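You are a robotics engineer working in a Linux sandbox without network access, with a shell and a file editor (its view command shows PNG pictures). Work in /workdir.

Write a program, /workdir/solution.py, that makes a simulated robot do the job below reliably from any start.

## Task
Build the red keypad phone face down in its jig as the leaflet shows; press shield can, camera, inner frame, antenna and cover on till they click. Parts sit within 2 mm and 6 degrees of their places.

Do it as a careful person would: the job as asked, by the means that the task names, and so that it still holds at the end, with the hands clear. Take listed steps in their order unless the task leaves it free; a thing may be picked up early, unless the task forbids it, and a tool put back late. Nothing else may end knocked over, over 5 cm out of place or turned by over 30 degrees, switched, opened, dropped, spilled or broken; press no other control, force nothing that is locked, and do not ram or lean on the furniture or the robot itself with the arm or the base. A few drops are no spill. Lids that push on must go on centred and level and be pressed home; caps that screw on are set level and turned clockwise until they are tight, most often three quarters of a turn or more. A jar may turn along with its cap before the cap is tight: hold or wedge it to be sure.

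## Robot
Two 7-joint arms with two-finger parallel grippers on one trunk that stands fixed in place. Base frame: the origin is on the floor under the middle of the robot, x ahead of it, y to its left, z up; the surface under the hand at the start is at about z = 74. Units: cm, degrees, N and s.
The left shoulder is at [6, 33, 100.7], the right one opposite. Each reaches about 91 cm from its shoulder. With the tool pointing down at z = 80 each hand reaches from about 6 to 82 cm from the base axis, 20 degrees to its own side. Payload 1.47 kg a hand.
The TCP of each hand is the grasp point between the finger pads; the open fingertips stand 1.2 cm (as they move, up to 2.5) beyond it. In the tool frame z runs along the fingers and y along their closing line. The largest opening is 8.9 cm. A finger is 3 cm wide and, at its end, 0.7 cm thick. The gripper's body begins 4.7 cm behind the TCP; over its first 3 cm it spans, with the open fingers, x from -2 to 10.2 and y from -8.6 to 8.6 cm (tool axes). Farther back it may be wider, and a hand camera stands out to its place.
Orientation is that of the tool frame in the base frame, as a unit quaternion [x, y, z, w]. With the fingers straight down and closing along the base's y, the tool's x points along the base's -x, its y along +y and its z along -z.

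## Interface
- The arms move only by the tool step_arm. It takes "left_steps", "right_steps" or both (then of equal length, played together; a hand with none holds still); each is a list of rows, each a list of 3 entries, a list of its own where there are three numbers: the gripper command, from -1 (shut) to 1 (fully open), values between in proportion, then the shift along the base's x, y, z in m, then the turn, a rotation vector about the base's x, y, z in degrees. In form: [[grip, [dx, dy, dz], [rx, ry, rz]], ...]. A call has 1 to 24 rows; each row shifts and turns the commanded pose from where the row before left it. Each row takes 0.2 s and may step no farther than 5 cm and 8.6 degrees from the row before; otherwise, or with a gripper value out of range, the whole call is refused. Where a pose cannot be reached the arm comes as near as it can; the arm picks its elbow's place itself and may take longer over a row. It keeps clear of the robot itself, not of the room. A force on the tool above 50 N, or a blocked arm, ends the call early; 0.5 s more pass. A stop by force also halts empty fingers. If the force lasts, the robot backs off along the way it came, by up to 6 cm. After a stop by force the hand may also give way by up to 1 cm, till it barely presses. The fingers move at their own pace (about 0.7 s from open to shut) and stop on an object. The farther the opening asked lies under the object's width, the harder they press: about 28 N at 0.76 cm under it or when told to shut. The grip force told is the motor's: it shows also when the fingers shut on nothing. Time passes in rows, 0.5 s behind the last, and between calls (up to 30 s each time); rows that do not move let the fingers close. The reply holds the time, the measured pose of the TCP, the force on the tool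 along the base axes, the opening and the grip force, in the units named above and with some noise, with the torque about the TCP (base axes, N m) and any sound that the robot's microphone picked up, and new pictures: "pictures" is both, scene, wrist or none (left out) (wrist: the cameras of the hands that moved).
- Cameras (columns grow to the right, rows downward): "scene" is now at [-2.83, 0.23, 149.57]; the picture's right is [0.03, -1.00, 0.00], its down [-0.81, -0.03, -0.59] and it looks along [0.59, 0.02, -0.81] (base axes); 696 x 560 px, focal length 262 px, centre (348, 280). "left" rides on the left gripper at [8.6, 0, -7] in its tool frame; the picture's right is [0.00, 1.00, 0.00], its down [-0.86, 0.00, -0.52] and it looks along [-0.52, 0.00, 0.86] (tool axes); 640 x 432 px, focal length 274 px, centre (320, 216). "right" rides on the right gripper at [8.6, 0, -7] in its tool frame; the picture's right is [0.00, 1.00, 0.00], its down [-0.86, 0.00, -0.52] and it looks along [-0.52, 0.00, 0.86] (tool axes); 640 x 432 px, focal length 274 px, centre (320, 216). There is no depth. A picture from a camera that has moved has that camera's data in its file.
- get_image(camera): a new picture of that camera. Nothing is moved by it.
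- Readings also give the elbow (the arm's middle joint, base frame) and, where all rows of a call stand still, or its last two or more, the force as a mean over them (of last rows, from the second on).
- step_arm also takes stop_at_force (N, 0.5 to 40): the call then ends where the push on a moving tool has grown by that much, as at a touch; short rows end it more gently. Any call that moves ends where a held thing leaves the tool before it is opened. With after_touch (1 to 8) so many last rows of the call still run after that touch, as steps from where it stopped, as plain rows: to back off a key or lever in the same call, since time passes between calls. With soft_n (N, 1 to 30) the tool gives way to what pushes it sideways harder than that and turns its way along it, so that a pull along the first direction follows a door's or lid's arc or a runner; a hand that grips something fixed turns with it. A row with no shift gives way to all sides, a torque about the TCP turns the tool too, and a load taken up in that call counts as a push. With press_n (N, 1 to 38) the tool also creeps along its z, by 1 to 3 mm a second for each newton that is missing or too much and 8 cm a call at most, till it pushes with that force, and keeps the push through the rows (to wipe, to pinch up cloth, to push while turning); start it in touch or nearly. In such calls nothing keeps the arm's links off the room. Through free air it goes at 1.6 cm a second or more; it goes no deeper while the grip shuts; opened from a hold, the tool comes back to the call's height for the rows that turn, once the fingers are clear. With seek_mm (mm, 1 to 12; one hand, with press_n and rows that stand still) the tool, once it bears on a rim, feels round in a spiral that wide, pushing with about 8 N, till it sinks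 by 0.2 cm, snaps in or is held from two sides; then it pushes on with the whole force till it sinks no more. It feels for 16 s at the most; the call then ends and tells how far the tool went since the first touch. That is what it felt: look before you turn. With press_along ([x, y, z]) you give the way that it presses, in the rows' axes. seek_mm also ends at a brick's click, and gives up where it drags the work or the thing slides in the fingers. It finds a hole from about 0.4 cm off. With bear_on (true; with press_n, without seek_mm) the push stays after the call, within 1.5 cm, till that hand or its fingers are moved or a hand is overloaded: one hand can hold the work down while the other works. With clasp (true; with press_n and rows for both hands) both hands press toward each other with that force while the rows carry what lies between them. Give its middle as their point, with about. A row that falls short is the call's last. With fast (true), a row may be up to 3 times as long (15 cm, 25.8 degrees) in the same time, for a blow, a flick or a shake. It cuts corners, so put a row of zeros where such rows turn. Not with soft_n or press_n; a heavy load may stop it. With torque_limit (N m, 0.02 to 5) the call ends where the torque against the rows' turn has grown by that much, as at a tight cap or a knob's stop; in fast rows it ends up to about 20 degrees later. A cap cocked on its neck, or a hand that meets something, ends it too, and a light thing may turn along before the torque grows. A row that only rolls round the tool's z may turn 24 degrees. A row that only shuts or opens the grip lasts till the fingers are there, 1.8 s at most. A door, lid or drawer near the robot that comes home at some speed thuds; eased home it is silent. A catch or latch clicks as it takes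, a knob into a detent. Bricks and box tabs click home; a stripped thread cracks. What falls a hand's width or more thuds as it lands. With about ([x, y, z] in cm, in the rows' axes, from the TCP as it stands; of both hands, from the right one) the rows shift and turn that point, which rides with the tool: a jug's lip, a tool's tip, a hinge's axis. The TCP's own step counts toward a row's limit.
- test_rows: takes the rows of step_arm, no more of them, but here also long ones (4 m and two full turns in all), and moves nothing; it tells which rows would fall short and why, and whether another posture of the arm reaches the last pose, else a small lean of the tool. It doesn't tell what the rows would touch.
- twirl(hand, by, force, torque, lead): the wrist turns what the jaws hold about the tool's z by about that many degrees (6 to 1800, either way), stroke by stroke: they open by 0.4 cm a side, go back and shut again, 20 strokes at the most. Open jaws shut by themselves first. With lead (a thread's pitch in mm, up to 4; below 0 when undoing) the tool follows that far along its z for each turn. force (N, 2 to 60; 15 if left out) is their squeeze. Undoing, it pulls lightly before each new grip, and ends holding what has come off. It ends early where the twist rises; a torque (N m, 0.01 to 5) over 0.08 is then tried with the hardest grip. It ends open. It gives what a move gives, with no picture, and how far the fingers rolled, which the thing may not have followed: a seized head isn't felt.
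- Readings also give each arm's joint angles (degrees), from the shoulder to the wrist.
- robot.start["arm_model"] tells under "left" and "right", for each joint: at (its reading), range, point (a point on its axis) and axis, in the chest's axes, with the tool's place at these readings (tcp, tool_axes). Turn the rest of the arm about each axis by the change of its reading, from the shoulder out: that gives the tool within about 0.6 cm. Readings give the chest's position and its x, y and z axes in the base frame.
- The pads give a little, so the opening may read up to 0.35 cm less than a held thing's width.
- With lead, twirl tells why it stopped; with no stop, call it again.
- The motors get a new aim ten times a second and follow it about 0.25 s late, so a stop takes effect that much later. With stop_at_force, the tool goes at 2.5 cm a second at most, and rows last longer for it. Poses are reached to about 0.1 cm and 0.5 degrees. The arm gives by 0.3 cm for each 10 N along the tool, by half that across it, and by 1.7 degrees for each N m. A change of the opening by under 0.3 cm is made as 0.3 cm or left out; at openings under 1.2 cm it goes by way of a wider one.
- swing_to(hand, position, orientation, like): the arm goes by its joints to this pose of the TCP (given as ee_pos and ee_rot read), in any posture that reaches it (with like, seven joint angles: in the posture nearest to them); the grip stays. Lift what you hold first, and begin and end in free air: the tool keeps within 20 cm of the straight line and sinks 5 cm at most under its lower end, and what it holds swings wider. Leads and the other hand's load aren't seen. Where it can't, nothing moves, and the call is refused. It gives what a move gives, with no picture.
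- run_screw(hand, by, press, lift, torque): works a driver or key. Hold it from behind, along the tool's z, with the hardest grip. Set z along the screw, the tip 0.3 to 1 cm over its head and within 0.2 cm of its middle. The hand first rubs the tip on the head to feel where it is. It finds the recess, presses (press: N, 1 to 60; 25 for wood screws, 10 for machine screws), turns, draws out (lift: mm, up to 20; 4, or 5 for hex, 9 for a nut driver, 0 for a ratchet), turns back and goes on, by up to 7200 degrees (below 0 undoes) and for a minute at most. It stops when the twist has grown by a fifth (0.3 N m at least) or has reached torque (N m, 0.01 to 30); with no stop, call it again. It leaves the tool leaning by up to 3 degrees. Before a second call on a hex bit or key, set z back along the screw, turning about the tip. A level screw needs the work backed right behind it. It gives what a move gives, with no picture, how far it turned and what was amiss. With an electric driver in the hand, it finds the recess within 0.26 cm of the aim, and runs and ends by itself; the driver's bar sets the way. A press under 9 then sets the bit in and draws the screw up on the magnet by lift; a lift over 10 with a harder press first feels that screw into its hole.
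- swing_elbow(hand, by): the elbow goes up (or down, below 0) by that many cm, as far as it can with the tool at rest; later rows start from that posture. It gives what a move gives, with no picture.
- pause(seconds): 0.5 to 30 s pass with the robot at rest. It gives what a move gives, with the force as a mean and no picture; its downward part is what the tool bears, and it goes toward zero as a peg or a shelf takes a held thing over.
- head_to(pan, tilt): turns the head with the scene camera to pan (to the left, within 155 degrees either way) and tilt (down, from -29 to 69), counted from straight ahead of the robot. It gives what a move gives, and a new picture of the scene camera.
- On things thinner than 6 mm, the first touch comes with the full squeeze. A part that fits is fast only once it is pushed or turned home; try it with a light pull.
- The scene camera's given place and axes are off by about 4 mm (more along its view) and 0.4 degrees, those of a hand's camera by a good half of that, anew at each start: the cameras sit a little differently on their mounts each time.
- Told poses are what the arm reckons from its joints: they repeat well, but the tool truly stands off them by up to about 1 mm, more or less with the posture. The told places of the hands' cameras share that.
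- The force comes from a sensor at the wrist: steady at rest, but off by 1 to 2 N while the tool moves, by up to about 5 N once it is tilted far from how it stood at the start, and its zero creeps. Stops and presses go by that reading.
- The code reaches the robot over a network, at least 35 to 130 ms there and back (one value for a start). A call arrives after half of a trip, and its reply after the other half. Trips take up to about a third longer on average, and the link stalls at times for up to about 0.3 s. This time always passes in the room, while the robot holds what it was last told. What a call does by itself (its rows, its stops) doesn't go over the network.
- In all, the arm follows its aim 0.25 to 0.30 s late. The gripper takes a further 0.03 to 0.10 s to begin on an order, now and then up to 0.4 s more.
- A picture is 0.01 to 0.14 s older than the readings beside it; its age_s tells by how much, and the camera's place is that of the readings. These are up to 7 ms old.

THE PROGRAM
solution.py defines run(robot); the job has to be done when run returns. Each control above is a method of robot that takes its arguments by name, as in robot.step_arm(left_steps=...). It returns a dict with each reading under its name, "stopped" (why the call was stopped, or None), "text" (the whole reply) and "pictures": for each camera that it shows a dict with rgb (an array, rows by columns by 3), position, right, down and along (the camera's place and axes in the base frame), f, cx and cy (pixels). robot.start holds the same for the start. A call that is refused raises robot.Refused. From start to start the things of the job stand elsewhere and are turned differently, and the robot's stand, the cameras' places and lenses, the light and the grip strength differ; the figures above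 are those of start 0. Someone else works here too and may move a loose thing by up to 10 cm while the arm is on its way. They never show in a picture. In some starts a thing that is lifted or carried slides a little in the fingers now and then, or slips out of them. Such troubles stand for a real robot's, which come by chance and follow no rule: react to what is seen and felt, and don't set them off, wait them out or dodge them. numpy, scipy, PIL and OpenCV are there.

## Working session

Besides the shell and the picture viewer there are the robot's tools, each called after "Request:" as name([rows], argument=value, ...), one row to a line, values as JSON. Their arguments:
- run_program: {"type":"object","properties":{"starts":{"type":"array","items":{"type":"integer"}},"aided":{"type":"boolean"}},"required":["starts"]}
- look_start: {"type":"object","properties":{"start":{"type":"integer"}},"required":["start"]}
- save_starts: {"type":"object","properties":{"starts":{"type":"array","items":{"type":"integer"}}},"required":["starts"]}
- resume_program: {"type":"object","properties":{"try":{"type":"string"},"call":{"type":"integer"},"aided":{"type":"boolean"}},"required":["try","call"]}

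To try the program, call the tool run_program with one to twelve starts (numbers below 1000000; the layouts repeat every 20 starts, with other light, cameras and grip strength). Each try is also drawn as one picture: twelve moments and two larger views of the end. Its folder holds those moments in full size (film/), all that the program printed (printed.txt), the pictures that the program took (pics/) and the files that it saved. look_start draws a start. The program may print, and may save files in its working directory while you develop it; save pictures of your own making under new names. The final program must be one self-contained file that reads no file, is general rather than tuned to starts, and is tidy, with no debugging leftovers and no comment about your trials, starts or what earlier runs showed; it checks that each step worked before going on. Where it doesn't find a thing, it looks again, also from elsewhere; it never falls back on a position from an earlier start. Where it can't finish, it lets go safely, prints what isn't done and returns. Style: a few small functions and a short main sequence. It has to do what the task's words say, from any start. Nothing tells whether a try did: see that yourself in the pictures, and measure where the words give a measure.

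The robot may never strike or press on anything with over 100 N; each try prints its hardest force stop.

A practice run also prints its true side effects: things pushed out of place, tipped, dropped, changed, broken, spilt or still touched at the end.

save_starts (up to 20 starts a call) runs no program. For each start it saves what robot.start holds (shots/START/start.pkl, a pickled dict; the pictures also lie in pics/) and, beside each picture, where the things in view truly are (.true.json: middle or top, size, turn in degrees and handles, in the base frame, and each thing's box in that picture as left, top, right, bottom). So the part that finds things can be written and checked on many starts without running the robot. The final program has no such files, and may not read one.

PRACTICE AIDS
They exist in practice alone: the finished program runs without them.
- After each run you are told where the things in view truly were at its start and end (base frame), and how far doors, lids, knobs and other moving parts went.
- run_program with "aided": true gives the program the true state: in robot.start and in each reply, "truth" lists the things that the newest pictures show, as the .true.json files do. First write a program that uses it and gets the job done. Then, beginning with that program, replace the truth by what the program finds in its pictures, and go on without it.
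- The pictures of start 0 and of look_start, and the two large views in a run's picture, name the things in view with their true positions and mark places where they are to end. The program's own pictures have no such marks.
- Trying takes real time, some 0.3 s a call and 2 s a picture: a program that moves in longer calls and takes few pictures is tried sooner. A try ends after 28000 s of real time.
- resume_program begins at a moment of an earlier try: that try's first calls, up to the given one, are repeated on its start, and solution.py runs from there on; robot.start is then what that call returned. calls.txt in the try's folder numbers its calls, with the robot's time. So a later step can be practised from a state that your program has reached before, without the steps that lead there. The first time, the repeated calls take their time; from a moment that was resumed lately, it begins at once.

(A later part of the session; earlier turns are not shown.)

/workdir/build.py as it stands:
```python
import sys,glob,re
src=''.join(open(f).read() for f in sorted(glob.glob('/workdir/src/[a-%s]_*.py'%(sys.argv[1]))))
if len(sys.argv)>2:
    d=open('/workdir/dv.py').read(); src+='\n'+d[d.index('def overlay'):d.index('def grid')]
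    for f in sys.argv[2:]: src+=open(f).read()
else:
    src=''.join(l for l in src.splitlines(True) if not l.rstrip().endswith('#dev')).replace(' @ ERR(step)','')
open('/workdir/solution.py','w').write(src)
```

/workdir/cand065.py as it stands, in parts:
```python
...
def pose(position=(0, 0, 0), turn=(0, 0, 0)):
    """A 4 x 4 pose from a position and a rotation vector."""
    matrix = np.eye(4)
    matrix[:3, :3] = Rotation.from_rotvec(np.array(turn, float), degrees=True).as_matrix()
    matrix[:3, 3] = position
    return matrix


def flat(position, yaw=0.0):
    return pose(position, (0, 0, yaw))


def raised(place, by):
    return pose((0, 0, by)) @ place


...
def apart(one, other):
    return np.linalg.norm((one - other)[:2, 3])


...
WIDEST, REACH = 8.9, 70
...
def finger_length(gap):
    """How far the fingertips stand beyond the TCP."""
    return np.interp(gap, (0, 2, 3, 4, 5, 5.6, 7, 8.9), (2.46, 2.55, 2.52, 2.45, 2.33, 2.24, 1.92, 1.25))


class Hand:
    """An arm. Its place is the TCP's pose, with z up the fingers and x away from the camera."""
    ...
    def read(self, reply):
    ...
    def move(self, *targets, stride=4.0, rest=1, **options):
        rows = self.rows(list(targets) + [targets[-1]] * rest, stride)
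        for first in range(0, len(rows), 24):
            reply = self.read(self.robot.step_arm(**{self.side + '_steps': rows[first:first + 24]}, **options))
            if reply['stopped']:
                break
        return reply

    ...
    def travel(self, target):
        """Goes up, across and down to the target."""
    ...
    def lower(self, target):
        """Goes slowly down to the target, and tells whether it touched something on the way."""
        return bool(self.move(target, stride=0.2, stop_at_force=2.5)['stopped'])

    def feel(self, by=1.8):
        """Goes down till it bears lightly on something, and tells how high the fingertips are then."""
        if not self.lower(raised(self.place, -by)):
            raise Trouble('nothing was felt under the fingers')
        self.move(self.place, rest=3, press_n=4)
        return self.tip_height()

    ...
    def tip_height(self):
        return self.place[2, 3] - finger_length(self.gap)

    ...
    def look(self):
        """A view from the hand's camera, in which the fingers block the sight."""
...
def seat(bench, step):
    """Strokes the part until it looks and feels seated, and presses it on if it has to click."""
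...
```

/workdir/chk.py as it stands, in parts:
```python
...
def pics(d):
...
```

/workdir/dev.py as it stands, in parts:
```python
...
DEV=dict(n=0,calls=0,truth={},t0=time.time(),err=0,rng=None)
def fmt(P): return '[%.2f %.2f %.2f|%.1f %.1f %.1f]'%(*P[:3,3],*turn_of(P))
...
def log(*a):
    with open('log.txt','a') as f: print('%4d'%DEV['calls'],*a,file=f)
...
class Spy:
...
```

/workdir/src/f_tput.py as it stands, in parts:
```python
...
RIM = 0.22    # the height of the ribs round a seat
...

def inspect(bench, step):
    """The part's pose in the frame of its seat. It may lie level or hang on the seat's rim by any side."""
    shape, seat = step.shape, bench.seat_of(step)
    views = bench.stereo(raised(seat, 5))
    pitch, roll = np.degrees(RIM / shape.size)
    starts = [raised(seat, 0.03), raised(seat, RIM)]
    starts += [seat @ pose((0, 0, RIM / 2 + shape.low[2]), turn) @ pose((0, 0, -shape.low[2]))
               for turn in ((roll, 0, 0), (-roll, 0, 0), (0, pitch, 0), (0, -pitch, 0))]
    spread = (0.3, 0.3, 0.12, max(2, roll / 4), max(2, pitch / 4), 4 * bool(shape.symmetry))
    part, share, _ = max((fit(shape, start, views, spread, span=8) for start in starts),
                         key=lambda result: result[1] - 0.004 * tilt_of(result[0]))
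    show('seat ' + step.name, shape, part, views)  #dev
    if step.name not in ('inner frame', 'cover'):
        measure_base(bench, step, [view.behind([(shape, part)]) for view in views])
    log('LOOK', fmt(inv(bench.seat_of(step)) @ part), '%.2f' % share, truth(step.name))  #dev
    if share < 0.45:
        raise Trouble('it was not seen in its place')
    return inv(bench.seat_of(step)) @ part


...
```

View /workdir/v/m1.png

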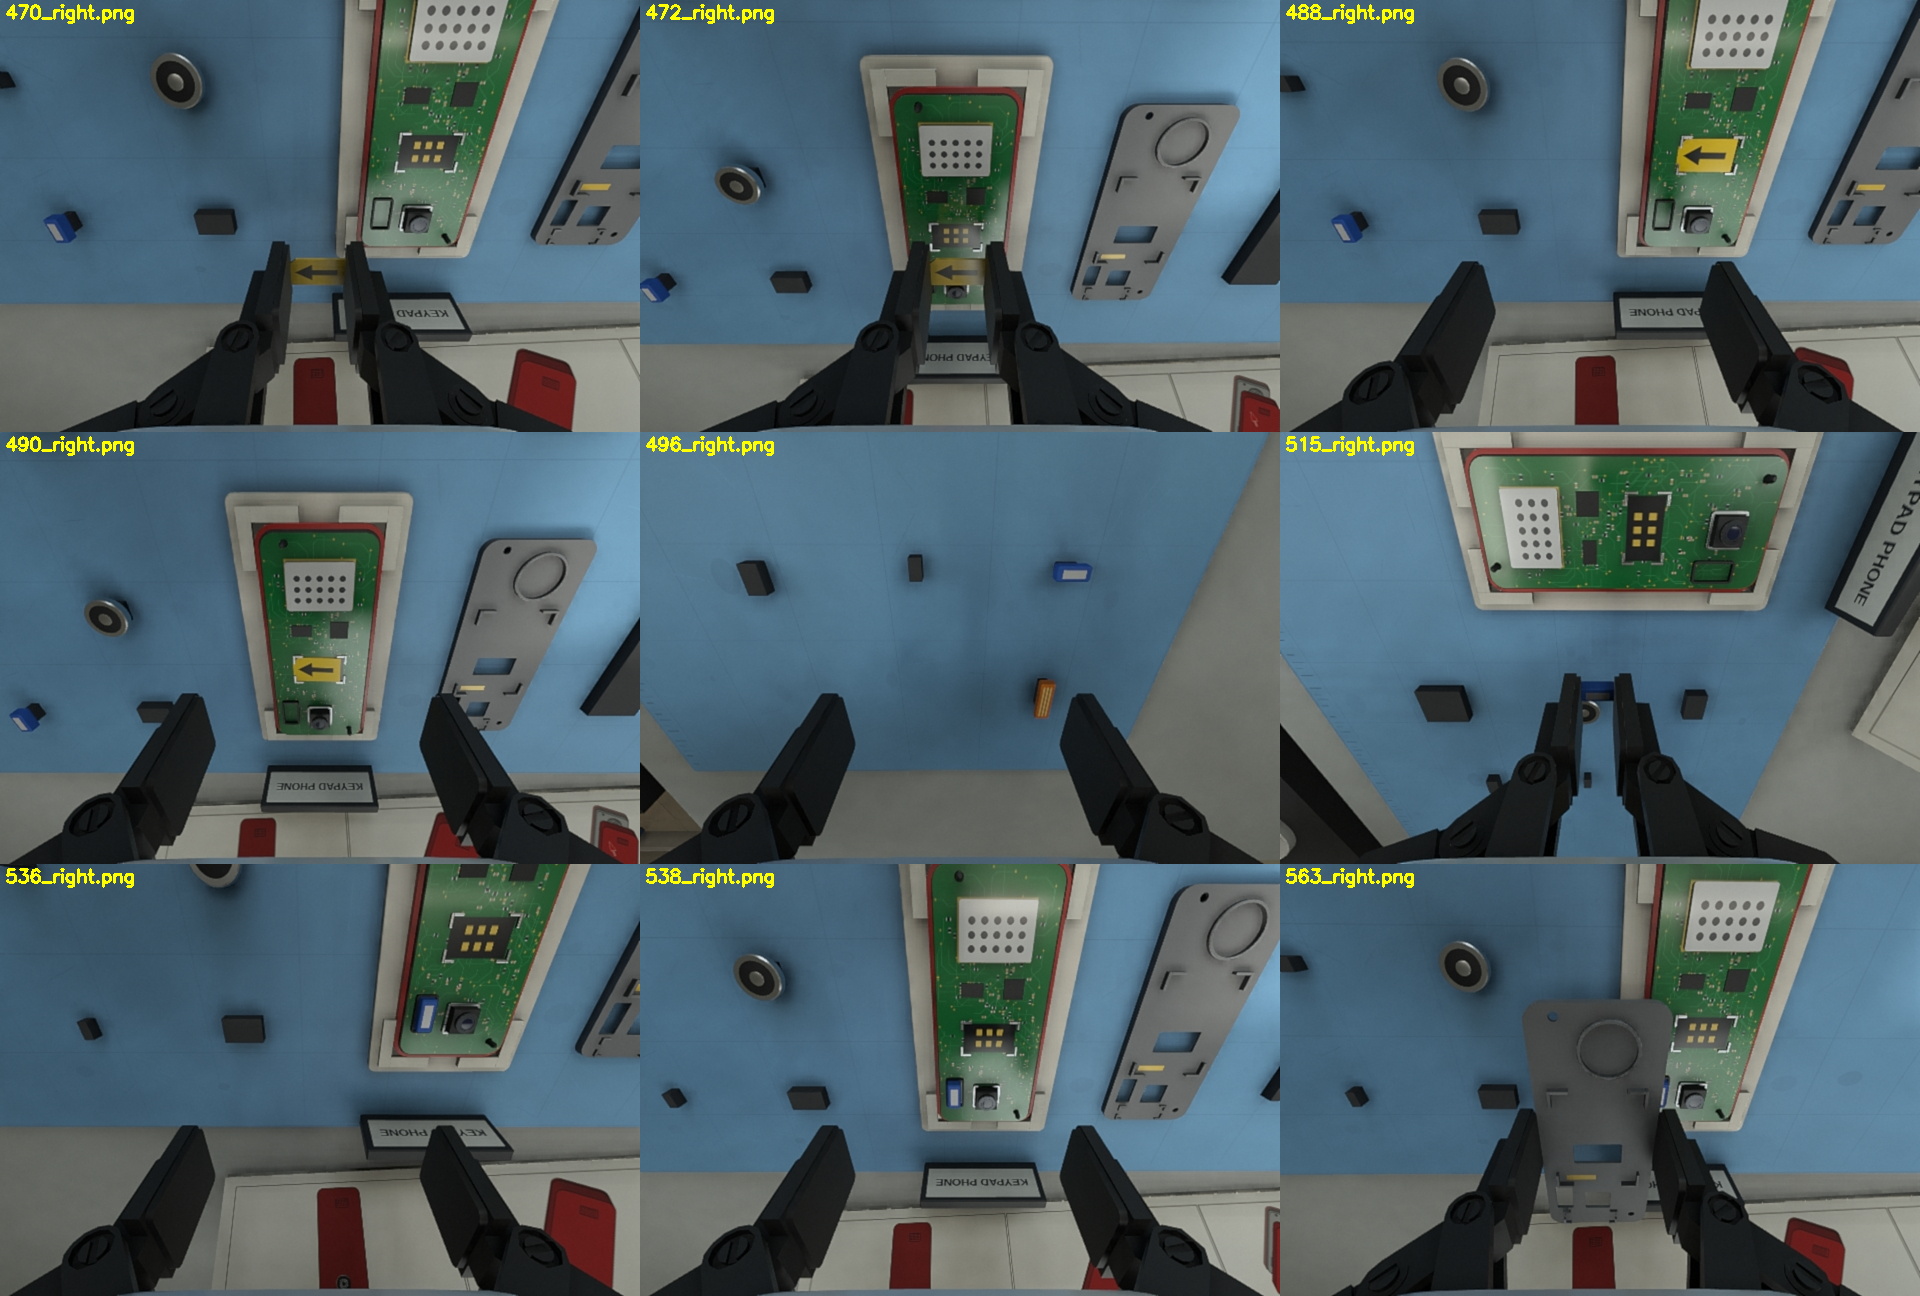

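```bash
cd /workdir; sed -n 440,480p runs/065_start134/calls.txt | tr '\n' ';'; python - <<'E'
import cv2,numpy as np,glob
d='runs/065_start134/pics/'
def crop(n,x,y,r=50):
    im=cv2.imread(glob.glob(d+'%03d_*.png'%n)[0]); return cv2.resize(im[y-r:y+r,x-r:x+r],None,fx=5,fy=5,interpolation=cv2.INTER_CUBIC)
cv2.imwrite('v/m2.png',np.hstack([crop(488,427,155),crop(490,318,237),crop(536,482,74)]))
# yellow pixels in all later pictures
for f in sorted(glob.glob(d+'*.png')):
    n=int(f.split('/')[-1][:3])
    if n<486: continue
    h=cv2.cvtColor(cv2.imread(f),cv2.COLOR_BGR2HSV)
    m=((h[...,0]>21)&(h[...,0]<30)&(h[...,1]>170)&(h[...,2]>90)).astype('u1')
    k,l,s,c=cv2.connectedComponentsWithStats(m)
    b=[(int(s[i,4]),c[i].round().tolist()) for i in range(1,k) if s[i,4]>25]
    print(n,b)
E
```

```text
440 656.4 s step_arm;441 658.1 s step_arm;442 658.9 s step_arm;443 660.9 s step_arm;444 662.5 s step_arm;445 664.0 s step_arm;446 665.4 s step_arm;447 670.5 s step_arm;448 671.4 s step_arm;449 673.0 s step_arm;450 673.9 s step_arm;451 675.7 s step_arm;452 678.1 s step_arm;453 679.2 s step_arm;454 680.4 s step_arm;455 681.6 s step_arm;456 682.7 s step_arm;457 683.7 s step_arm;458 684.8 s step_arm;459 685.8 s step_arm;460 687.3 s step_arm;461 688.3 s step_arm;462 689.9 s step_arm;463 690.9 s step_arm;464 692.2 s step_arm;465 694.2 s step_arm;466 695.1 s step_arm;467 696.7 s step_arm;468 697.6 s step_arm;469 698.7 s step_arm;470 699.9 s step_arm;471 701.2 s step_arm;472 702.4 s step_arm;473 703.7 s step_arm;474 704.9 s step_arm;475 706.1 s step_arm;476 707.4 s step_arm;477 708.6 s step_arm;478 709.9 s step_arm;479 711.1 s step_arm;480 713.1 s step_arm;488 [(950, [423.0, 152.0])]
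490 [(408, [310.0, 237.0])]
496 []
498 []
515 []
517 []
536 []
538 []
544 []
546 []
563 []
565 []
581 []
583 []
593 []
595 []
611 []
613 []
626 []
628 []
637 []
639 []
655 []
657 []
675 []
677 []
683 []
685 []
703 []
705 []
716 []
718 []
727 []
729 []
743 []
745 []
755 []
757 []
```

View /workdir/v/m2.png

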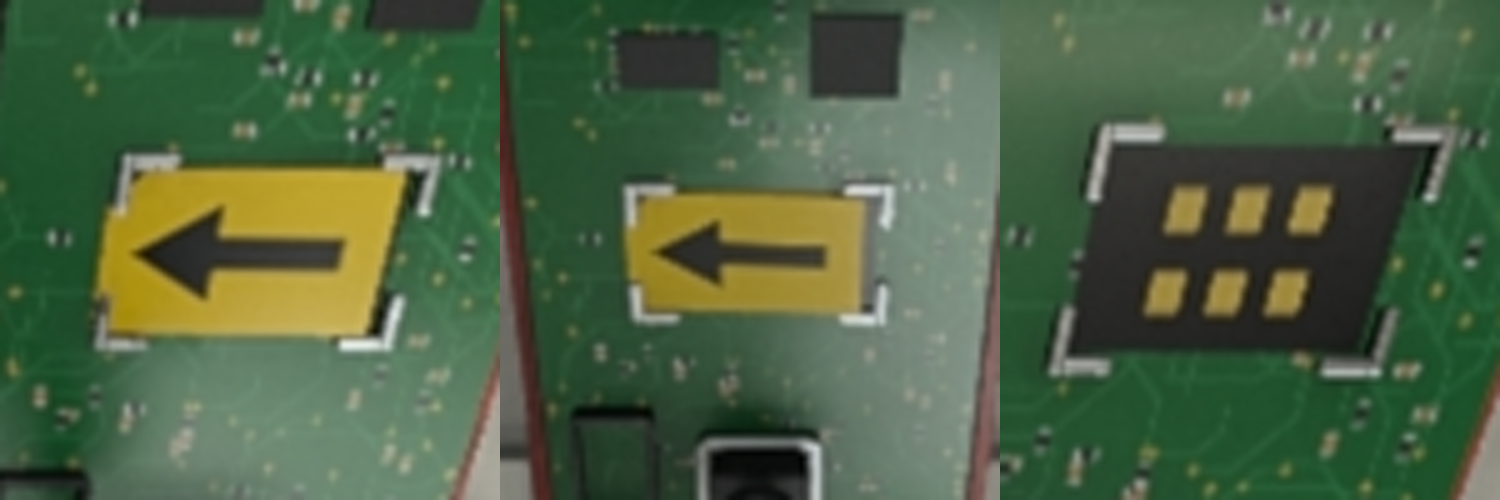

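View /workdir/runs/065_start134/film.png

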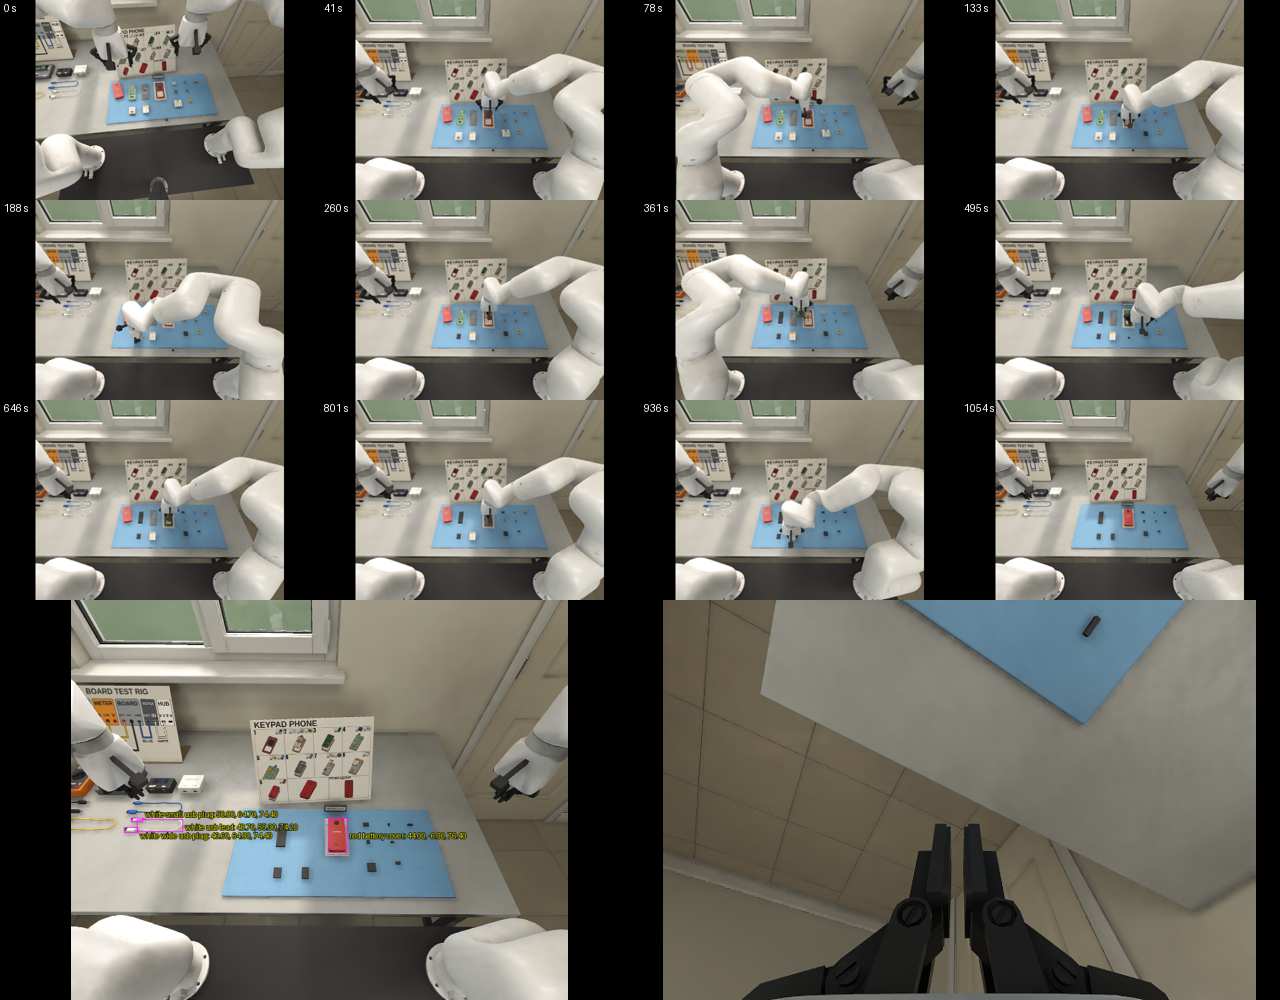

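```bash
cd /workdir; cat > scan.py <<'E'
import sys,glob,json,cv2,numpy as np
from multiprocessing import Pool
exec(open('chk.py').read().split('def top')[0])
def yellow(p,pt):
    f,j,R,_=p; L=(pt-j['position'])@R; uv=(j['f']*L[:2]/L[2]+[j['cx'],j['cy']]).astype(int); r=int(1.6*j['f']/L[2])
    im=cv2.imread(f)[max(uv[1]-r,0):uv[1]+r,max(uv[0]-r,0):uv[0]+r].astype('f4')
    if im.size==0: return -1
    m=(im[...,2]>1.9*im[...,0])&(im[...,1]>1.6*im[...,0])&(im[...,2]>0.95*im[...,1])&(im[...,2]>70)
    return m.sum()/(j['f']/L[2])**2
def one(d):
    try:
        if 'is built' not in open(d+'/printed.txt').read(): return None
    except: return None
    P=pics(d); ph=P[-1][3]; z0=ph[2]-5-.73-.49-.52
    c=[p for p in P if np.hypot(p[3][0]-ph[0]-3.9,p[3][1]-ph[1]+1.7)<.45 and abs(p[3][2]-z0-5-.52-.61)<.25]
    if not c: return d,'none'
    return d,c[-1][0].split('/')[-1],'%.1f'%yellow(c[-1],np.r_[ph[0]+.8,ph[1],z0+.59])
with Pool(6) as pool:
    for r in pool.map(one,sorted(glob.glob('runs/0*_start*'))):
        if r: print(*r)
E
(python scan.py > scan.txt 2>&1 &) 
cat > expI.py <<'E'

def run(robot):
    robot=Spy(robot); hand=Hand(robot,'right'); above=hand.place.copy(); seat=raised(above,-5)
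    def see(tag):
        hand.opening=WIDEST; hand.travel(above); hand.look(); t=DEV['truth'].get('yellow sim card'); print(tag,t, DEV['truth'].get('green main board',{}).get('centre'))
    def go():
        hand.opening=0; top=flat(seat[:3,3]+(0,-.15,finger_length(0))); hand.move(raised(hand.place,1),raised(top,2),raised(top,.6),rest=2)
    see('start'); print(fmt(seat))
    go(); print('lower',hand.lower(raised(hand.place,-1.8)),hand.tip_height()-seat[2,3]); hand.move(raised(hand.place,1.5),stride=.7); see('after lower')
    go(); print('feel',hand.feel()-seat[2,3]); hand.move(raised(hand.place,1.5),stride=.7); see('after feel')
    go(); print('feel',hand.feel()-seat[2,3]); hand.move(raised(hand.place,1.5),stride=.7); see('after feel')
E
python build.py g dev.py expI.py
```

```text
(no output)
```

Request:
resume_program(try="065_start134", call=442, aided=true)

```text
start 134: the program ran to its end; ended at 685 s after 19 calls; force stops 0; side effects: none; picture: runs/066_start134/film.png
truly, at the start (base frame, cm): gold earpiece middle [42.0, -24.5, 75.5], turned -90.0 degrees; small screen middle [31.0, 12.5, 75.5], turned -90.0 degrees; white keymat middle [33.0, -16.5, 75.5], turned -90.0 degrees; green main board middle [44.5, 12.5, 75.5], turned -90.0 degrees; blue vibration motor middle [49.0, -24.5, 75.6], turned -90.0 degrees; yellow sim card middle [34.5, -25.0, 75.3], turned -90.0 degrees; round loudspeaker middle [42.0, -16.5, 75.5], turned -90.0 degrees; white battery pack middle [31.0, 4.0, 75.5], turned -90.0 degrees; shield can middle [49.0, -16.5, 75.2], turned -90.0 degrees; grey inner frame middle [44.5, 4.0, 75.0], turned -90.0 degrees; orange antenna middle [49.0, -32.0, 75.5], turned -90.0 degrees; red battery cover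 middle [46.9, 22.1, 75.4], turned -77.0 degrees; red face shell middle [44.0, -6.0, 75.9], turned -90.0 degrees; blue job board middle [40.0, -6.0, 75.9], turned -90.0 degrees; keypad phone leaflet middle [69.1, 2.0, 87.3], turned -86.0 degrees
truly, at the end (base frame, cm): gold earpiece middle [49.2, -5.9, 75.6], turned -90.0 degrees; small screen middle [46.1, -5.9, 75.6], turned -90.0 degrees; white keymat middle [41.1, -5.9, 75.5], turned -90.0 degrees; green main board middle [44.0, -6.0, 76.0], turned -90.0 degrees; blue vibration motor middle [49.0, -24.5, 75.6], turned -90.0 degrees; yellow sim card middle [44.9, -6.1, 75.8], turned -89.0 degrees; round loudspeaker middle [42.0, -16.5, 75.5], turned -90.0 degrees; white battery pack middle [31.0, 4.0, 75.5], turned -90.0 degrees; shield can middle [40.2, -6.0, 76.1], turned -90.0 degrees; square camera middle [48.1, -6.0, 76.4], turned -90.0 degrees; grey inner frame middle [44.5, 4.0, 75.0], turned -90.0 degrees; orange antenna middle [49.0, -32.0, 75.5], turned -90.0 degrees; red battery cover middle [46.9, 22.1, 75.4], turned -77.0 degrees; red face shell middle [44.0, -5.9, 75.9], turned -90.0 degrees; blue job board middle [40.0, -6.0, 75.9], turned -90.0 degrees; keypad phone leaflet middle [69.1, 2.0, 87.3], turned -86.0 degrees
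start {'name': 'yellow sim card', 'centre': [44.8, -6.1, 76.0], 'size': [2.5, 1.5, 0.1], 'yaw': -90.0, 'tilt': 3, 'foot_top_z': [75.9, 76.1]} [44.0, -6.0, 76.0]
[44.68 -6.04 75.98|-0.3 -0.3 -0.2]
lower True 0.030000000000001137
after lower {'name': 'yellow sim card', 'centre': [44.9, -6.1, 75.8], 'size': [2.5, 1.5, 0.1], 'yaw': -89.0, 'tilt': 0, 'foot_top_z': [75.7, 75.8]} [44.0, -6.0, 76.0]
feel -0.06999999999999318
after feel {'name': 'yellow sim card', 'centre': [44.9, -6.1, 75.8], 'size': [2.5, 1.5, 0.1], 'yaw': -89.0, 'tilt': 0, 'foot_top_z': [75.7, 75.8]} [44.0, -5.9, 76.0]
feel -0.06999999999999318
after feel {'name': 'yellow sim card', 'centre': [44.9, -6.1, 75.8], 'size': [2.5, 1.5, 0.1], 'yaw': -89.0, 'tilt': 0, 'foot_top_z': [75.7, 75.8]} [44.0, -6.0, 76.0]
```

```bash
cd /workdir; cat scan.txt | tr '\n' ';'; ls -d runs/066*; ls runs/066*/pics
```

```text
runs/016_start40 560_right.png 3.5;runs/016_start45 424_right.png 2.9;runs/016_start51 435_right.png 3.3;runs/029_start61 404_right.png 3.7;runs/029_start62 424_right.png 3.2;runs/029_start64 418_right.png 2.2;runs/029_start70 425_right.png 1.9;runs/029_start72 415_right.png 3.4;runs/029_start73 453_right.png 3.5;runs/029_start75 429_right.png 3.1;runs/029_start79 460_right.png 3.5;runs/036_start1 832_right.png 3.1;runs/036_start4 796_left.png 3.2;runs/036_start6 1058_right.png 3.3;runs/048_start37 498_right.png 3.5;runs/048_start80 489_right.png 3.3;runs/048_start81 478_right.png 3.5;runs/048_start82 472_right.png 3.3;runs/048_start83 511_right.png 3.1;runs/048_start84 461_right.png 3.2;runs/048_start85 471_right.png 3.1;runs/048_start86 441_right.png 3.3;runs/048_start87 517_right.png 3.0;runs/048_start88 495_right.png 3.0;runs/048_start90 462_right.png 3.3;runs/060_start11 586_right.png 3.5;runs/060_start12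 594_right.png 3.5;runs/060_start13 698_right.png 3.1;runs/060_start14 597_right.png 3.3;runs/060_start17 1217_right.png 0.0;runs/060_start4 710_right.png 3.3;runs/060_start6 657_right.png 3.3;runs/060_start7 676_left.png 3.3;runs/060_start9 595_right.png 3.3;runs/064_start100 524_right.png 3.4;runs/064_start102 496_right.png 2.9;runs/064_start104 595_right.png 3.4;runs/064_start105 475_right.png 2.8;runs/064_start107 555_right.png 3.0;runs/064_start109 521_right.png 3.7;runs/064_start113 521_right.png 3.1;runs/064_start115 734_right.png 2.9;runs/064_start116 743_left.png 3.0;runs/064_start118 514_right.png 3.4;runs/064_start91 444_right.png 3.3;runs/064_start97 487_right.png 2.7;runs/065_start120 487_right.png 2.6;runs/065_start121 478_right.png 3.0;runs/065_start124 463_right.png 3.2;runs/065_start126 452_right.png 3.2;runs/065_start128 519_right.png 2.9;runs/065_start130 430_right.png 3.1;runs/065_start132 443_right.png 3.3;runs/065_start134 538_right.png 0.3;runs/065_start135 464_right.png 3.5;runs/065_start136 none;runs/065_start139 445_right.png 3.2;runs/066_start134
492_right.json
492_right.png
494_right.json
494_right.png
499_right.json
499_right.png
505_right.json
505_right.png
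512_right.json
512_right.png
```

```bash
cd /workdir; cat > simlog.py <<'E'
import glob,re
for f in sorted(glob.glob('runs/0[2-6]*/log.txt')):
    on=False; out=[]
    for l in open(f):
        if '=====' in l: on='sim card' in l
        if on and ('LOOK' in l or 'FEEL' in l or 'STROKE' in l): out.append(re.sub(r'\s+',' ',l[5:]).replace('LOOK','\n   ')[:95])
    if out: print(f[5:-8],' '.join(out))
E
python simlog.py | cut -c1-170 | head -150
cat > expI.py <<'E'

def run(robot):
    robot=Spy(robot); hand=Hand(robot,'right'); above=hand.place.copy(); seat=raised(above,-5)
    def see(tag):
        hand.opening=WIDEST; hand.travel(above); hand.look(); t=DEV['truth'].get('yellow sim card'); print(tag,t)
    hand.opening=0; top=flat(seat[:3,3]+(0.1,-.1,finger_length(0))); hand.move(raised(hand.place,1),raised(top,2),raised(top,.45),rest=2)
    r=hand.move(raised(top,-.1),stride=.03,stop_at_force=1.5); print(r['stopped'],hand.tip_height()-seat[2,3],r['right_force'])
    r=hand.move(hand.place,rest=3,press_n=2); print(hand.tip_height()-seat[2,3],r['right_force'])
    hand.move(raised(hand.place,1.5),stride=.7); see('after')
E
python build.py g dev.py expI.py
```

```text
029_start61 
    [-0.03 -0.14 0.20|-3.2 -1.0 -0.6] 0.96  FEEL 0.11  STROKE 0 [0.04 0.46] 0.02  
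    [-0.04 0.02 0.07|0.1 -0.6 -0.0] 0.95  FEEL 0.01 
029_start62 
    [-0.00 -0.14 0.14|-3.8 -1.5 0.5] 0.95  FEEL 0.08  STROKE 0 [-0.04 0.47] 0.02  
    [0.02 0.04 0.04|1.1 -1.0 0.7] 0.97  FEEL 0.01 
029_start64 
    [-0.02 0.04 0.04|0.1 -0.4 0.3] 0.96  FEEL 0.02 
029_start70 
    [0.02 -0.03 0.06|-0.3 -1.1 -0.9] 0.95  FEEL 0.00 
029_start72 
    [-0.01 -0.10 0.17|-3.2 -1.5 0.9] 0.95  FEEL 0.11  STROKE 0 [-0.03 0.42] 0.01  
    [-0.01 0.02 0.06|0.4 -1.3 0.7] 0.96  FEEL 0.01 
029_start73 
    [-0.04 0.02 0.08|0.5 -1.5 0.7] 0.97  FEEL 0.02 
029_start75 
    [0.06 -0.03 0.17|0.1 -8.0 0.5] 0.98  FEEL 0.21  STROKE 0 [-0.41 0.08] 0.02  
    [-0.03 0.03 0.04|0.8 -2.0 0.2] 0.98  FEEL -0.00 
029_start79 
    [-0.04 -0.01 0.14|0.3 4.1 1.8] 0.96  FEEL 0.10  STROKE 0 [ 0.34 -0. ] -0.00  
    [0.02 -0.01 0.05|0.8 -2.2 0.3] 0.92  FEEL -0.00 
036_start1 
    [0.00 -0.02 0.09|0.1 -1.2 0.7] 0.96 T[54.8, -1.0, 76.0] y1 t0 [75.9, 76.0]  FEEL 0.01 
036_start2 
    [-0.01 -0.07 0.13|-3.3 -2.4 0.6] 0.95 T[49.8, -6.0, 76.1] y0 t4 [75.9, 76.2]  FEEL 0.08  STROKE 0 [-0.06 0.39] 0.01  
    [-0.00 0.04 0.02|0.4 -0.6 0.2] 0.97 T[49.8, -5.9, 76.0] y0 t0 [75.9, 76.0]  FEEL -0.01 
036_start3 
    [0.02 -0.02 0.20|1.1 -8.8 1.8] 0.92 T[44.8, 4.1, 76.1] y1 t6 [75.9, 76.2]  FEEL 0.11  STROKE 0 [-0.38 0. ] 0.00  
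    [-0.04 0.04 0.05|1.2 -2.2 0.0] 0.91 T[44.7, 4.1, 76.0] y0 t0 [75.9, 76.0]  FEEL 0.00 
036_start4 
    [-0.07 0.02 0.15|-0.1 -0.4 0.1] 0.95 T[44.8, 9.0, 76.0] y0 t0 [75.9, 76.0]  FEEL -0.00 
036_start5 
    [0.06 -0.13 0.18|-1.7 -8.7 1.0] 0.98 T[59.9, -6.0, 76.1] y0 t7 [75.9, 76.3]  FEEL 0.15  STROKE 0 [-0.35 0.35] 0.00  
    [-0.03 0.03 0.05|0.6 -2.0 0.1] 0.94 T[59.8, -5.9, 76.0] y0 t0 [75.9, 76.0]  FEEL 0.01 
036_start6 
    [0.05 -0.02 0.19|0.9 -8.4 0.7] 0.96 T[44.9, -1.0, 76.1] y0 t6 [75.9, 76.2]  FEEL 0.14  STROKE 0 [-0.41 0. ] 0.03  
    [-0.04 0.03 0.09|1.1 -1.7 -0.3] 0.95 T[44.7, -0.9, 76.0] y0 t0 [75.9, 76.0]  FEEL 0.01 
048_start37 
    [-0.10 -0.16 0.22|1.1 -1.7 0.8] 0.97  FEEL 0.10  STROKE 0 [0.19 0.35] -0.01  
    [-0.01 0.02 0.13|-0.2 -1.2 -0.2] 0.97  FEEL 0.00 
048_start80 
    [0.15 -0.04 0.16|0.7 -6.6 0.5] 0.96  FEEL 0.19  STROKE 0 [-0.48 0.05] -0.02  
    [-0.05 -0.02 0.05|-0.1 -1.2 -0.1] 0.93  FEEL -0.00 
048_start81 
    [-0.07 -0.13 0.25|0.5 -2.6 0.1] 0.95  FEEL 0.09  STROKE 0 [0.09 0.36] 0.01  
    [0.01 0.02 0.09|0.8 -1.8 -0.3] 0.96  FEEL -0.00 
048_start82 
    [-0.09 0.03 0.13|0.3 5.3 0.1] 0.97  FEEL 0.14  STROKE 0 [ 0.41 -0.08] 0.02  
    [0.03 -0.01 0.03|0.2 -1.7 -0.0] 0.96  FEEL -0.02 
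048_start83 
    [-0.00 -0.11 0.15|-3.4 -2.1 0.1] 0.96  FEEL 0.10  STROKE 0 [-0.06 0.44] 0.00  
    [-0.06 0.04 0.05|0.0 -2.4 0.1] 0.95  FEEL -0.01 
048_start84 
    [-0.03 0.04 0.11|-0.4 -1.6 -0.8] 1.00  FEEL 0.02 
048_start85 
    [0.01 -0.14 0.15|-3.4 -1.6 0.4] 0.98  FEEL 0.11  STROKE 0 [-0.08 0.46] 0.02  
    [-0.04 0.03 0.08|0.1 -0.4 0.1] 0.97  FEEL 0.02 
048_start86 
    [0.01 -0.02 0.07|0.3 -0.8 0.3] 0.97  FEEL -0.01 
048_start87 
    [-0.08 0.09 0.15|4.1 0.1 -0.5] 0.99  FEEL 0.14  STROKE 0 [ 0.19 -0.41] -0.00  
    [0.03 -0.04 0.04|0.5 -1.0 0.2] 0.97  FEEL -0.01 
048_start88 
    [-0.02 -0.02 0.10|0.2 -1.0 0.3] 0.98  FEEL 0.02 
048_start90 
    [-0.00 0.00 0.20|0.6 -6.7 -0.8] 0.97  FEEL 0.12  STROKE 0 [-0.33 -0.06] 0.00  
    [-0.07 -0.02 0.11|0.0 -1.4 -0.4] 0.96  FEEL 0.02 
060_start11 
    [-0.05 -0.01 0.15|-0.0 4.2 -1.3] 0.91 T[44.8, -1.0, 76.0] y-1 t6 [75.9, 76.2]  FEEL 0.01 
060_start12 
    [-0.01 -0.11 0.19|-3.0 -2.2 0.9] 0.95 T[44.9, -6.1, 76.1] y0 t4 [75.9, 76.2]  FEEL 0.11  STROKE 0 [-0.05 0.42] 0.05  
    [-0.00 0.03 0.08|0.9 -2.2 -0.1] 0.94 T[44.9, -5.9, 76.0] y0 t0 [75.9, 76.0]  FEEL 0.02 
060_start13 
    [-0.12 -0.09 0.22|-0.4 -2.0 -0.7] 0.98 T[49.8, -1.0, 76.1] y0 t0 [76.1, 76.2]  FEEL 0.11  STROKE 0 [0.26 0.28] -0.00  
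    [-0.00 0.02 0.08|0.3 -1.3 0.3] 0.97 T[49.9, -0.9, 76.0] y0 t0 [75.9, 76.0]  FEEL -0.01 
060_start14 
    [-0.02 0.03 0.06|0.2 -1.3 -0.1] 0.97 T[44.8, -5.9, 76.0] y0 t0 [75.9, 76.0]  FEEL -0.01 
060_start4 
    [0.03 -0.06 0.24|-4.1 -7.3 -0.5] 0.99 T[44.8, 8.9, 76.1] y0 t7 [75.9, 76.3]  FEEL 0.16  STROKE 0 [-0.29 0.34] 0.14  
    [0.01 0.05 0.17|-1.0 -7.6 -0.3] 0.98 T[44.8, 9.1, 76.0] y0 t6 [75.9, 76.2]  FEEL 0.18  STROKE 1 [-0.35 -0.09] 0.16  
    [0.00 -0.02 0.20|-0.7 -8.6 0.6] 0.97 T[44.8, 8.9, 76.1] y1 t6 [75.9, 76.2]  FEEL 0.17  STROKE 2 [-0.11 -0.36] 0.20  
    [-0.01 -0.10 0.19|-4.9 -1.9 -0.2] 0.98 T[44.8, 8.8, 76.1] y0 t4 [75.9, 76.2]  FEEL 0.10  STROKE 3 [0.46 0.04] 0.15  
    [-0.02 -0.07 0.22|-4.2 -1.5 -0.3] 0.98 T[44.9, 8.8, 76.1] y0 t4 [75.9, 76.2]  FEEL 0.10  STROKE 4 [ 0.01 -0.42] 0.17  
    [-0.03 -0.41 0.23|-5.3 -1.9 0.6] 0.97 T[44.9, 8.5, 76.1] y1 t4 [75.9, 76.2]  FEEL 0.11  STROKE 0 [0.01 0.77] 0.09  
    [-0.05 -0.13 0.25|-4.2 -2.4 0.9] 0.99 T[44.9, 8.8, 76.1] y1 t4 [75.9, 76.2]  FEEL 0.09  STROKE 0 [0.03 0.47] 0.01  
    [0.01 0.05 0.08|-0.3 -1.6 -0.3] 1.00 T[44.9, 9.0, 76.0] y0 t0 [75.9, 76.0]  FEEL 0.00 
060_start5 
    [-0.05 -0.10 0.19|-3.8 -2.2 0.9] 0.93 T[59.8, -6.1, 76.1] y1 t4 [75.9, 76.2]  FEEL 0.12  STROKE 0 [0.04 0.43] 0.00  
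    [-0.05 0.03 0.08|0.2 -2.4 0.2] 0.93 T[59.8, -5.9, 76.0] y0 t0 [75.9, 76.0]  FEEL 0.01 
060_start6 
    [-0.05 -0.10 0.20|-3.0 -1.6 -0.9] 0.96 T[44.8, -1.0, 76.1] y-1 t4 [75.9, 76.2]  FEEL 0.11  STROKE 0 [0.08 0.41] 0.02  
    [-0.00 0.02 0.12|0.5 -0.9 0.2] 1.00 T[44.9, -0.9, 76.0] y0 t0 [75.9, 76.0]  FEEL -0.01 
060_start7 
    [-0.02 0.11 0.20|4.0 -0.7 -0.2] 1.00 T[44.8, 4.1, 76.1] y0 t4 [75.9, 76.2]  FEEL 0.10  STROKE 0 [ 0.02 -0.45] -0.00  
    [0.02 -0.04 0.05|0.0 -1.6 -0.3] 0.99 T[44.8, 3.9, 76.0] y0 t0 [75.9, 76.0]  FEEL -0.00 
060_start8 
    [-0.02 -0.03 0.13|-0.0 -1.8 -0.9] 0.96 T[49.8, -6.0, 76.0] y-1 t0 [75.9, 76.0]  FEEL 0.01 
060_start9 
    [0.02 -0.02 0.20|0.0 -7.2 -0.5] 0.96 T[44.8, -11.0, 76.1] y0 t6 [75.9, 76.2]  FEEL 0.17  STROKE 0 [-0.37 0.06] 0.03  
    [-0.03 0.04 0.01|0.4 -2.0 0.0] 0.98 T[44.7, -10.9, 76.0] y0 t0 [75.9, 76.0]  FEEL 0.01 
```

Request:
resume_program(try="065_start134", call=442, aided=true)

```text
start 134: the program ran to its end; ended at 670 s after 6 calls; force stops 0; side effects: none; picture: runs/067_start134/film.png
truly, at the start (base frame, cm): gold earpiece middle [42.0, -24.5, 75.5], turned -90.0 degrees; small screen middle [31.0, 12.5, 75.5], turned -90.0 degrees; white keymat middle [33.0, -16.5, 75.5], turned -90.0 degrees; green main board middle [44.5, 12.5, 75.5], turned -90.0 degrees; blue vibration motor middle [49.0, -24.5, 75.6], turned -90.0 degrees; yellow sim card middle [34.5, -25.0, 75.3], turned -90.0 degrees; round loudspeaker middle [42.0, -16.5, 75.5], turned -90.0 degrees; white battery pack middle [31.0, 4.0, 75.5], turned -90.0 degrees; shield can middle [49.0, -16.5, 75.2], turned -90.0 degrees; grey inner frame middle [44.5, 4.0, 75.0], turned -90.0 degrees; orange antenna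 middle [49.0, -32.0, 75.5], turned -90.0 degrees; red battery cover middle [46.9, 22.1, 75.4], turned -77.0 degrees; red face shell middle [44.0, -6.0, 75.9], turned -90.0 degrees; blue job board middle [40.0, -6.0, 75.9], turned -90.0 degrees; keypad phone leaflet middle [69.1, 2.0, 87.3], turned -86.0 degrees
truly, at the end (base frame, cm): green main board middle [44.0, -6.0, 76.0], turned -90.0 degrees; blue vibration motor middle [49.0, -24.5, 75.6], turned -90.0 degrees; round loudspeaker middle [42.0, -16.5, 75.5], turned -90.0 degrees; white battery pack middle [31.0, 4.0, 75.5], turned -90.0 degrees; shield can middle [40.2, -6.0, 76.1], turned -90.0 degrees; square camera middle [48.1, -6.0, 76.4], turned -90.0 degrees; grey inner frame middle [44.5, 4.0, 75.0], turned -90.0 degrees; orange antenna middle [49.0, -32.0, 75.5], turned -90.0 degrees; red battery cover middle [46.9, 22.1, 75.4], turned -77.0 degrees; red face shell middle [44.0, -5.9, 75.9], turned -90.0 degrees; blue job board middle [40.0, -6.0, 75.9], turned -90.0 degrees; keypad phone leaflet middle [69.1, 2.0, 87.3], turned -86.0 degrees; white usb lead middle [48.7, 55.3, 74.2]; white wide usb plug middle [46.6, 64.8, 74.4], turned 0.0 degrees; white small usb plug middle [50.8, 64.7, 74.4], turned 0.0 degrees
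stopped in row 16 (right hand): the force on the tool changed by as much as was asked; the commanded pose now lies on the row's line, as far along as the tool got 0.09000000000000341 [-0.1, 0.0, 0.1]
-0.06999999999999318 [-0.1, -0.8, 3.7]
after None
```

```bash
cd /workdir; cat > expI.py <<'E'

def run(robot):
    robot=Spy(robot); hand=Hand(robot,'right'); above=hand.place.copy(); seat=raised(above,-5)
    def see(tag):
        hand.opening=WIDEST; hand.travel(above); hand.look(); t=DEV['truth'].get('yellow sim card'); print(tag,t)
    hand.opening=0; top=flat(seat[:3,3]+(0.1,-.1,finger_length(0))); hand.move(raised(hand.place,1),raised(top,2),raised(top,.45),rest=2)
    r=hand.move(raised(top,-.1),stride=.03,stop_at_force=1.5); print(r['stopped'],hand.tip_height()-seat[2,3],r['right_force'])
    r=hand.move(pose((0,.4,-.03))@hand.place,stride=.05); print(hand.tip_height()-seat[2,3],r['right_force'])
    hand.move(raised(hand.place,1.5),stride=.7); see('after')
E
python build.py g dev.py expI.py
python - <<'E'
import re
def sub(f,a,b):
    s=open(f).read(); assert s.count(a)==1,(f,a); open(f,'w').write(s.replace(a,b))
sub('src/f_tput.py','def inspect(bench, step):\n    """The part\'s pose in the frame of its seat. It may lie level or hang on the seat\'s rim by any side."""',
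 'def inspect(bench, step, before=np.eye(4)):\n    """The part\'s pose in the frame of its seat. It may lie as before, level, or on the seat\'s rim by any side."""')
sub('src/f_tput.py','    starts = [raised(seat, 0.03), raised(seat, RIM)]\n','    starts = [raised(seat, 0.03), raised(seat, RIM)] + [seat @ before] * int(apart(before, np.eye(4)) > 0.3)\n')
E
grep -n "def seat\|def lies_at_seat\|def rescue\|def install" src/*.py; sed -n '/^def rescue/,/^def is_upside/p' src/f_tbad.py
```

```text
src/e_bench.py:63:    def seat_of(self, step):
src/f_tbad.py:199:def rescue(bench, step, part, home):
src/g_main.py:3:def seat(bench, step):
src/g_main.py:29:def lies_at_seat(bench, step, part):
src/g_main.py:34:def install(bench, step):
def rescue(bench, step, part, home):
    """Takes a dropped part wherever the fingers can reach down beside it, and sets it down at a spot that it returns.
    Where they cannot, or have tried in vain, it is pushed on a little, each time in another way.
    Main board and SIM card are too thin to be pinched off the mat, so they go back on their stands at home."""
    shape, views, in_vain = step.shape, bench.views, times_at(part, bench.bad_places)
    bench.bad_places.append(part)
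    if in_vain % 2:
        ways = []
    elif step.name == 'main board':
        ways = [(part @ flat(SOCKET, 90), 1.45)]
    elif step.name == 'sim card' and part[2, 3] < MAT_TOP + 0.25 and tilt_of(part) < 6:
        part, beside = slide_out(bench, step, part)
        ways = [(beside, shape.size[0])]
    else:
        ways = rough_grasps(bench.active.phone, shape, part, views)[in_vain // 2:][:5]
    hand, spot = bench.active, home if shape.is_thin or not ways else free_spot(bench, step, part)
    for place, width in ways:
        grasp = min((place @ flat((0, 0, finger_length(width)), flip) for flip in (0, 180)), key=hand.strain)
        hand.opening = width + 0.7
        hand.travel(raised(grasp, 2.5))
        hand.move(grasp @ pose((0, 0, 1.2)), grasp @ pose((0, 0, 0.8)))
        hand.lower(grasp @ pose((0, 0, -0.55)))
        log('  reach', fmt(inv(part) @ place), '%.2f' % (inv(grasp) @ hand.place)[2, 3])  #dev
        if (inv(grasp) @ hand.place)[2, 3] < -LEAST_DEPTH - (0.05 if in_vain < 2 else -0.02):
            held = inv(hand.place) @ part
            hand.lift(width)
            turns = [flat((0, 0, 0), yaw_of(spot) - yaw_of(held) + flip) for flip in (0, 180)]
            return lay_down(hand, held, spot, min(turns, key=lambda turn: hand.strain(pose(spot[:3, 3]) @ turn)))
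    shove(hand, shape, part, ways_out(shape, part, views)[in_vain // 2 % 8])
    raise Trouble('the fingers could not get hold of it')


def is_upside_down(bench, step, part):
```

Request:
resume_program(try="065_start134", call=442, aided=true)

```text
start 134: the program ran to its end; ended at 670 s after 6 calls; force stops 0; side effects: none; picture: runs/068_start134/film.png
truly, at the start (base frame, cm): gold earpiece middle [42.0, -24.5, 75.5], turned -90.0 degrees; small screen middle [31.0, 12.5, 75.5], turned -90.0 degrees; white keymat middle [33.0, -16.5, 75.5], turned -90.0 degrees; green main board middle [44.5, 12.5, 75.5], turned -90.0 degrees; blue vibration motor middle [49.0, -24.5, 75.6], turned -90.0 degrees; yellow sim card middle [34.5, -25.0, 75.3], turned -90.0 degrees; round loudspeaker middle [42.0, -16.5, 75.5], turned -90.0 degrees; white battery pack middle [31.0, 4.0, 75.5], turned -90.0 degrees; shield can middle [49.0, -16.5, 75.2], turned -90.0 degrees; grey inner frame middle [44.5, 4.0, 75.0], turned -90.0 degrees; orange antenna middle [49.0, -32.0, 75.5], turned -90.0 degrees; red battery cover middle [46.9, 22.1, 75.4], turned -77.0 degrees; red face shell middle [44.0, -6.0, 75.9], turned -90.0 degrees; blue job board middle [40.0, -6.0, 75.9], turned -90.0 degrees; keypad phone leaflet middle [69.1, 2.0, 87.3], turned -86.0 degrees
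truly, at the end (base frame, cm): green main board middle [44.0, -6.0, 76.0], turned -90.0 degrees; blue vibration motor middle [49.0, -24.5, 75.6], turned -90.0 degrees; round loudspeaker middle [42.0, -16.5, 75.5], turned -90.0 degrees; white battery pack middle [31.0, 4.0, 75.5], turned -90.0 degrees; shield can middle [40.2, -6.0, 76.1], turned -90.0 degrees; square camera middle [48.1, -6.0, 76.4], turned -90.0 degrees; grey inner frame middle [44.5, 4.0, 75.0], turned -90.0 degrees; orange antenna middle [49.0, -32.0, 75.5], turned -90.0 degrees; red battery cover middle [46.9, 22.1, 75.4], turned -77.0 degrees; red face shell middle [44.0, -5.9, 75.9], turned -90.0 degrees; blue job board middle [40.0, -6.0, 75.9], turned -90.0 degrees; keypad phone leaflet middle [69.1, 2.0, 87.3], turned -86.0 degrees; white usb lead middle [48.7, 55.3, 74.2]; white wide usb plug middle [46.6, 64.8, 74.4], turned 0.0 degrees; white small usb plug middle [50.8, 64.7, 74.4], turned 0.0 degrees
stopped in row 15 (right hand): the force on the tool changed by as much as was asked; the commanded pose now lies on the row's line, as far along as the tool got 0.060000000000002274 [-0.1, 0.0, 0.2]
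0.0799999999999983 [0.0, 0.1, 0.1]
after None
```

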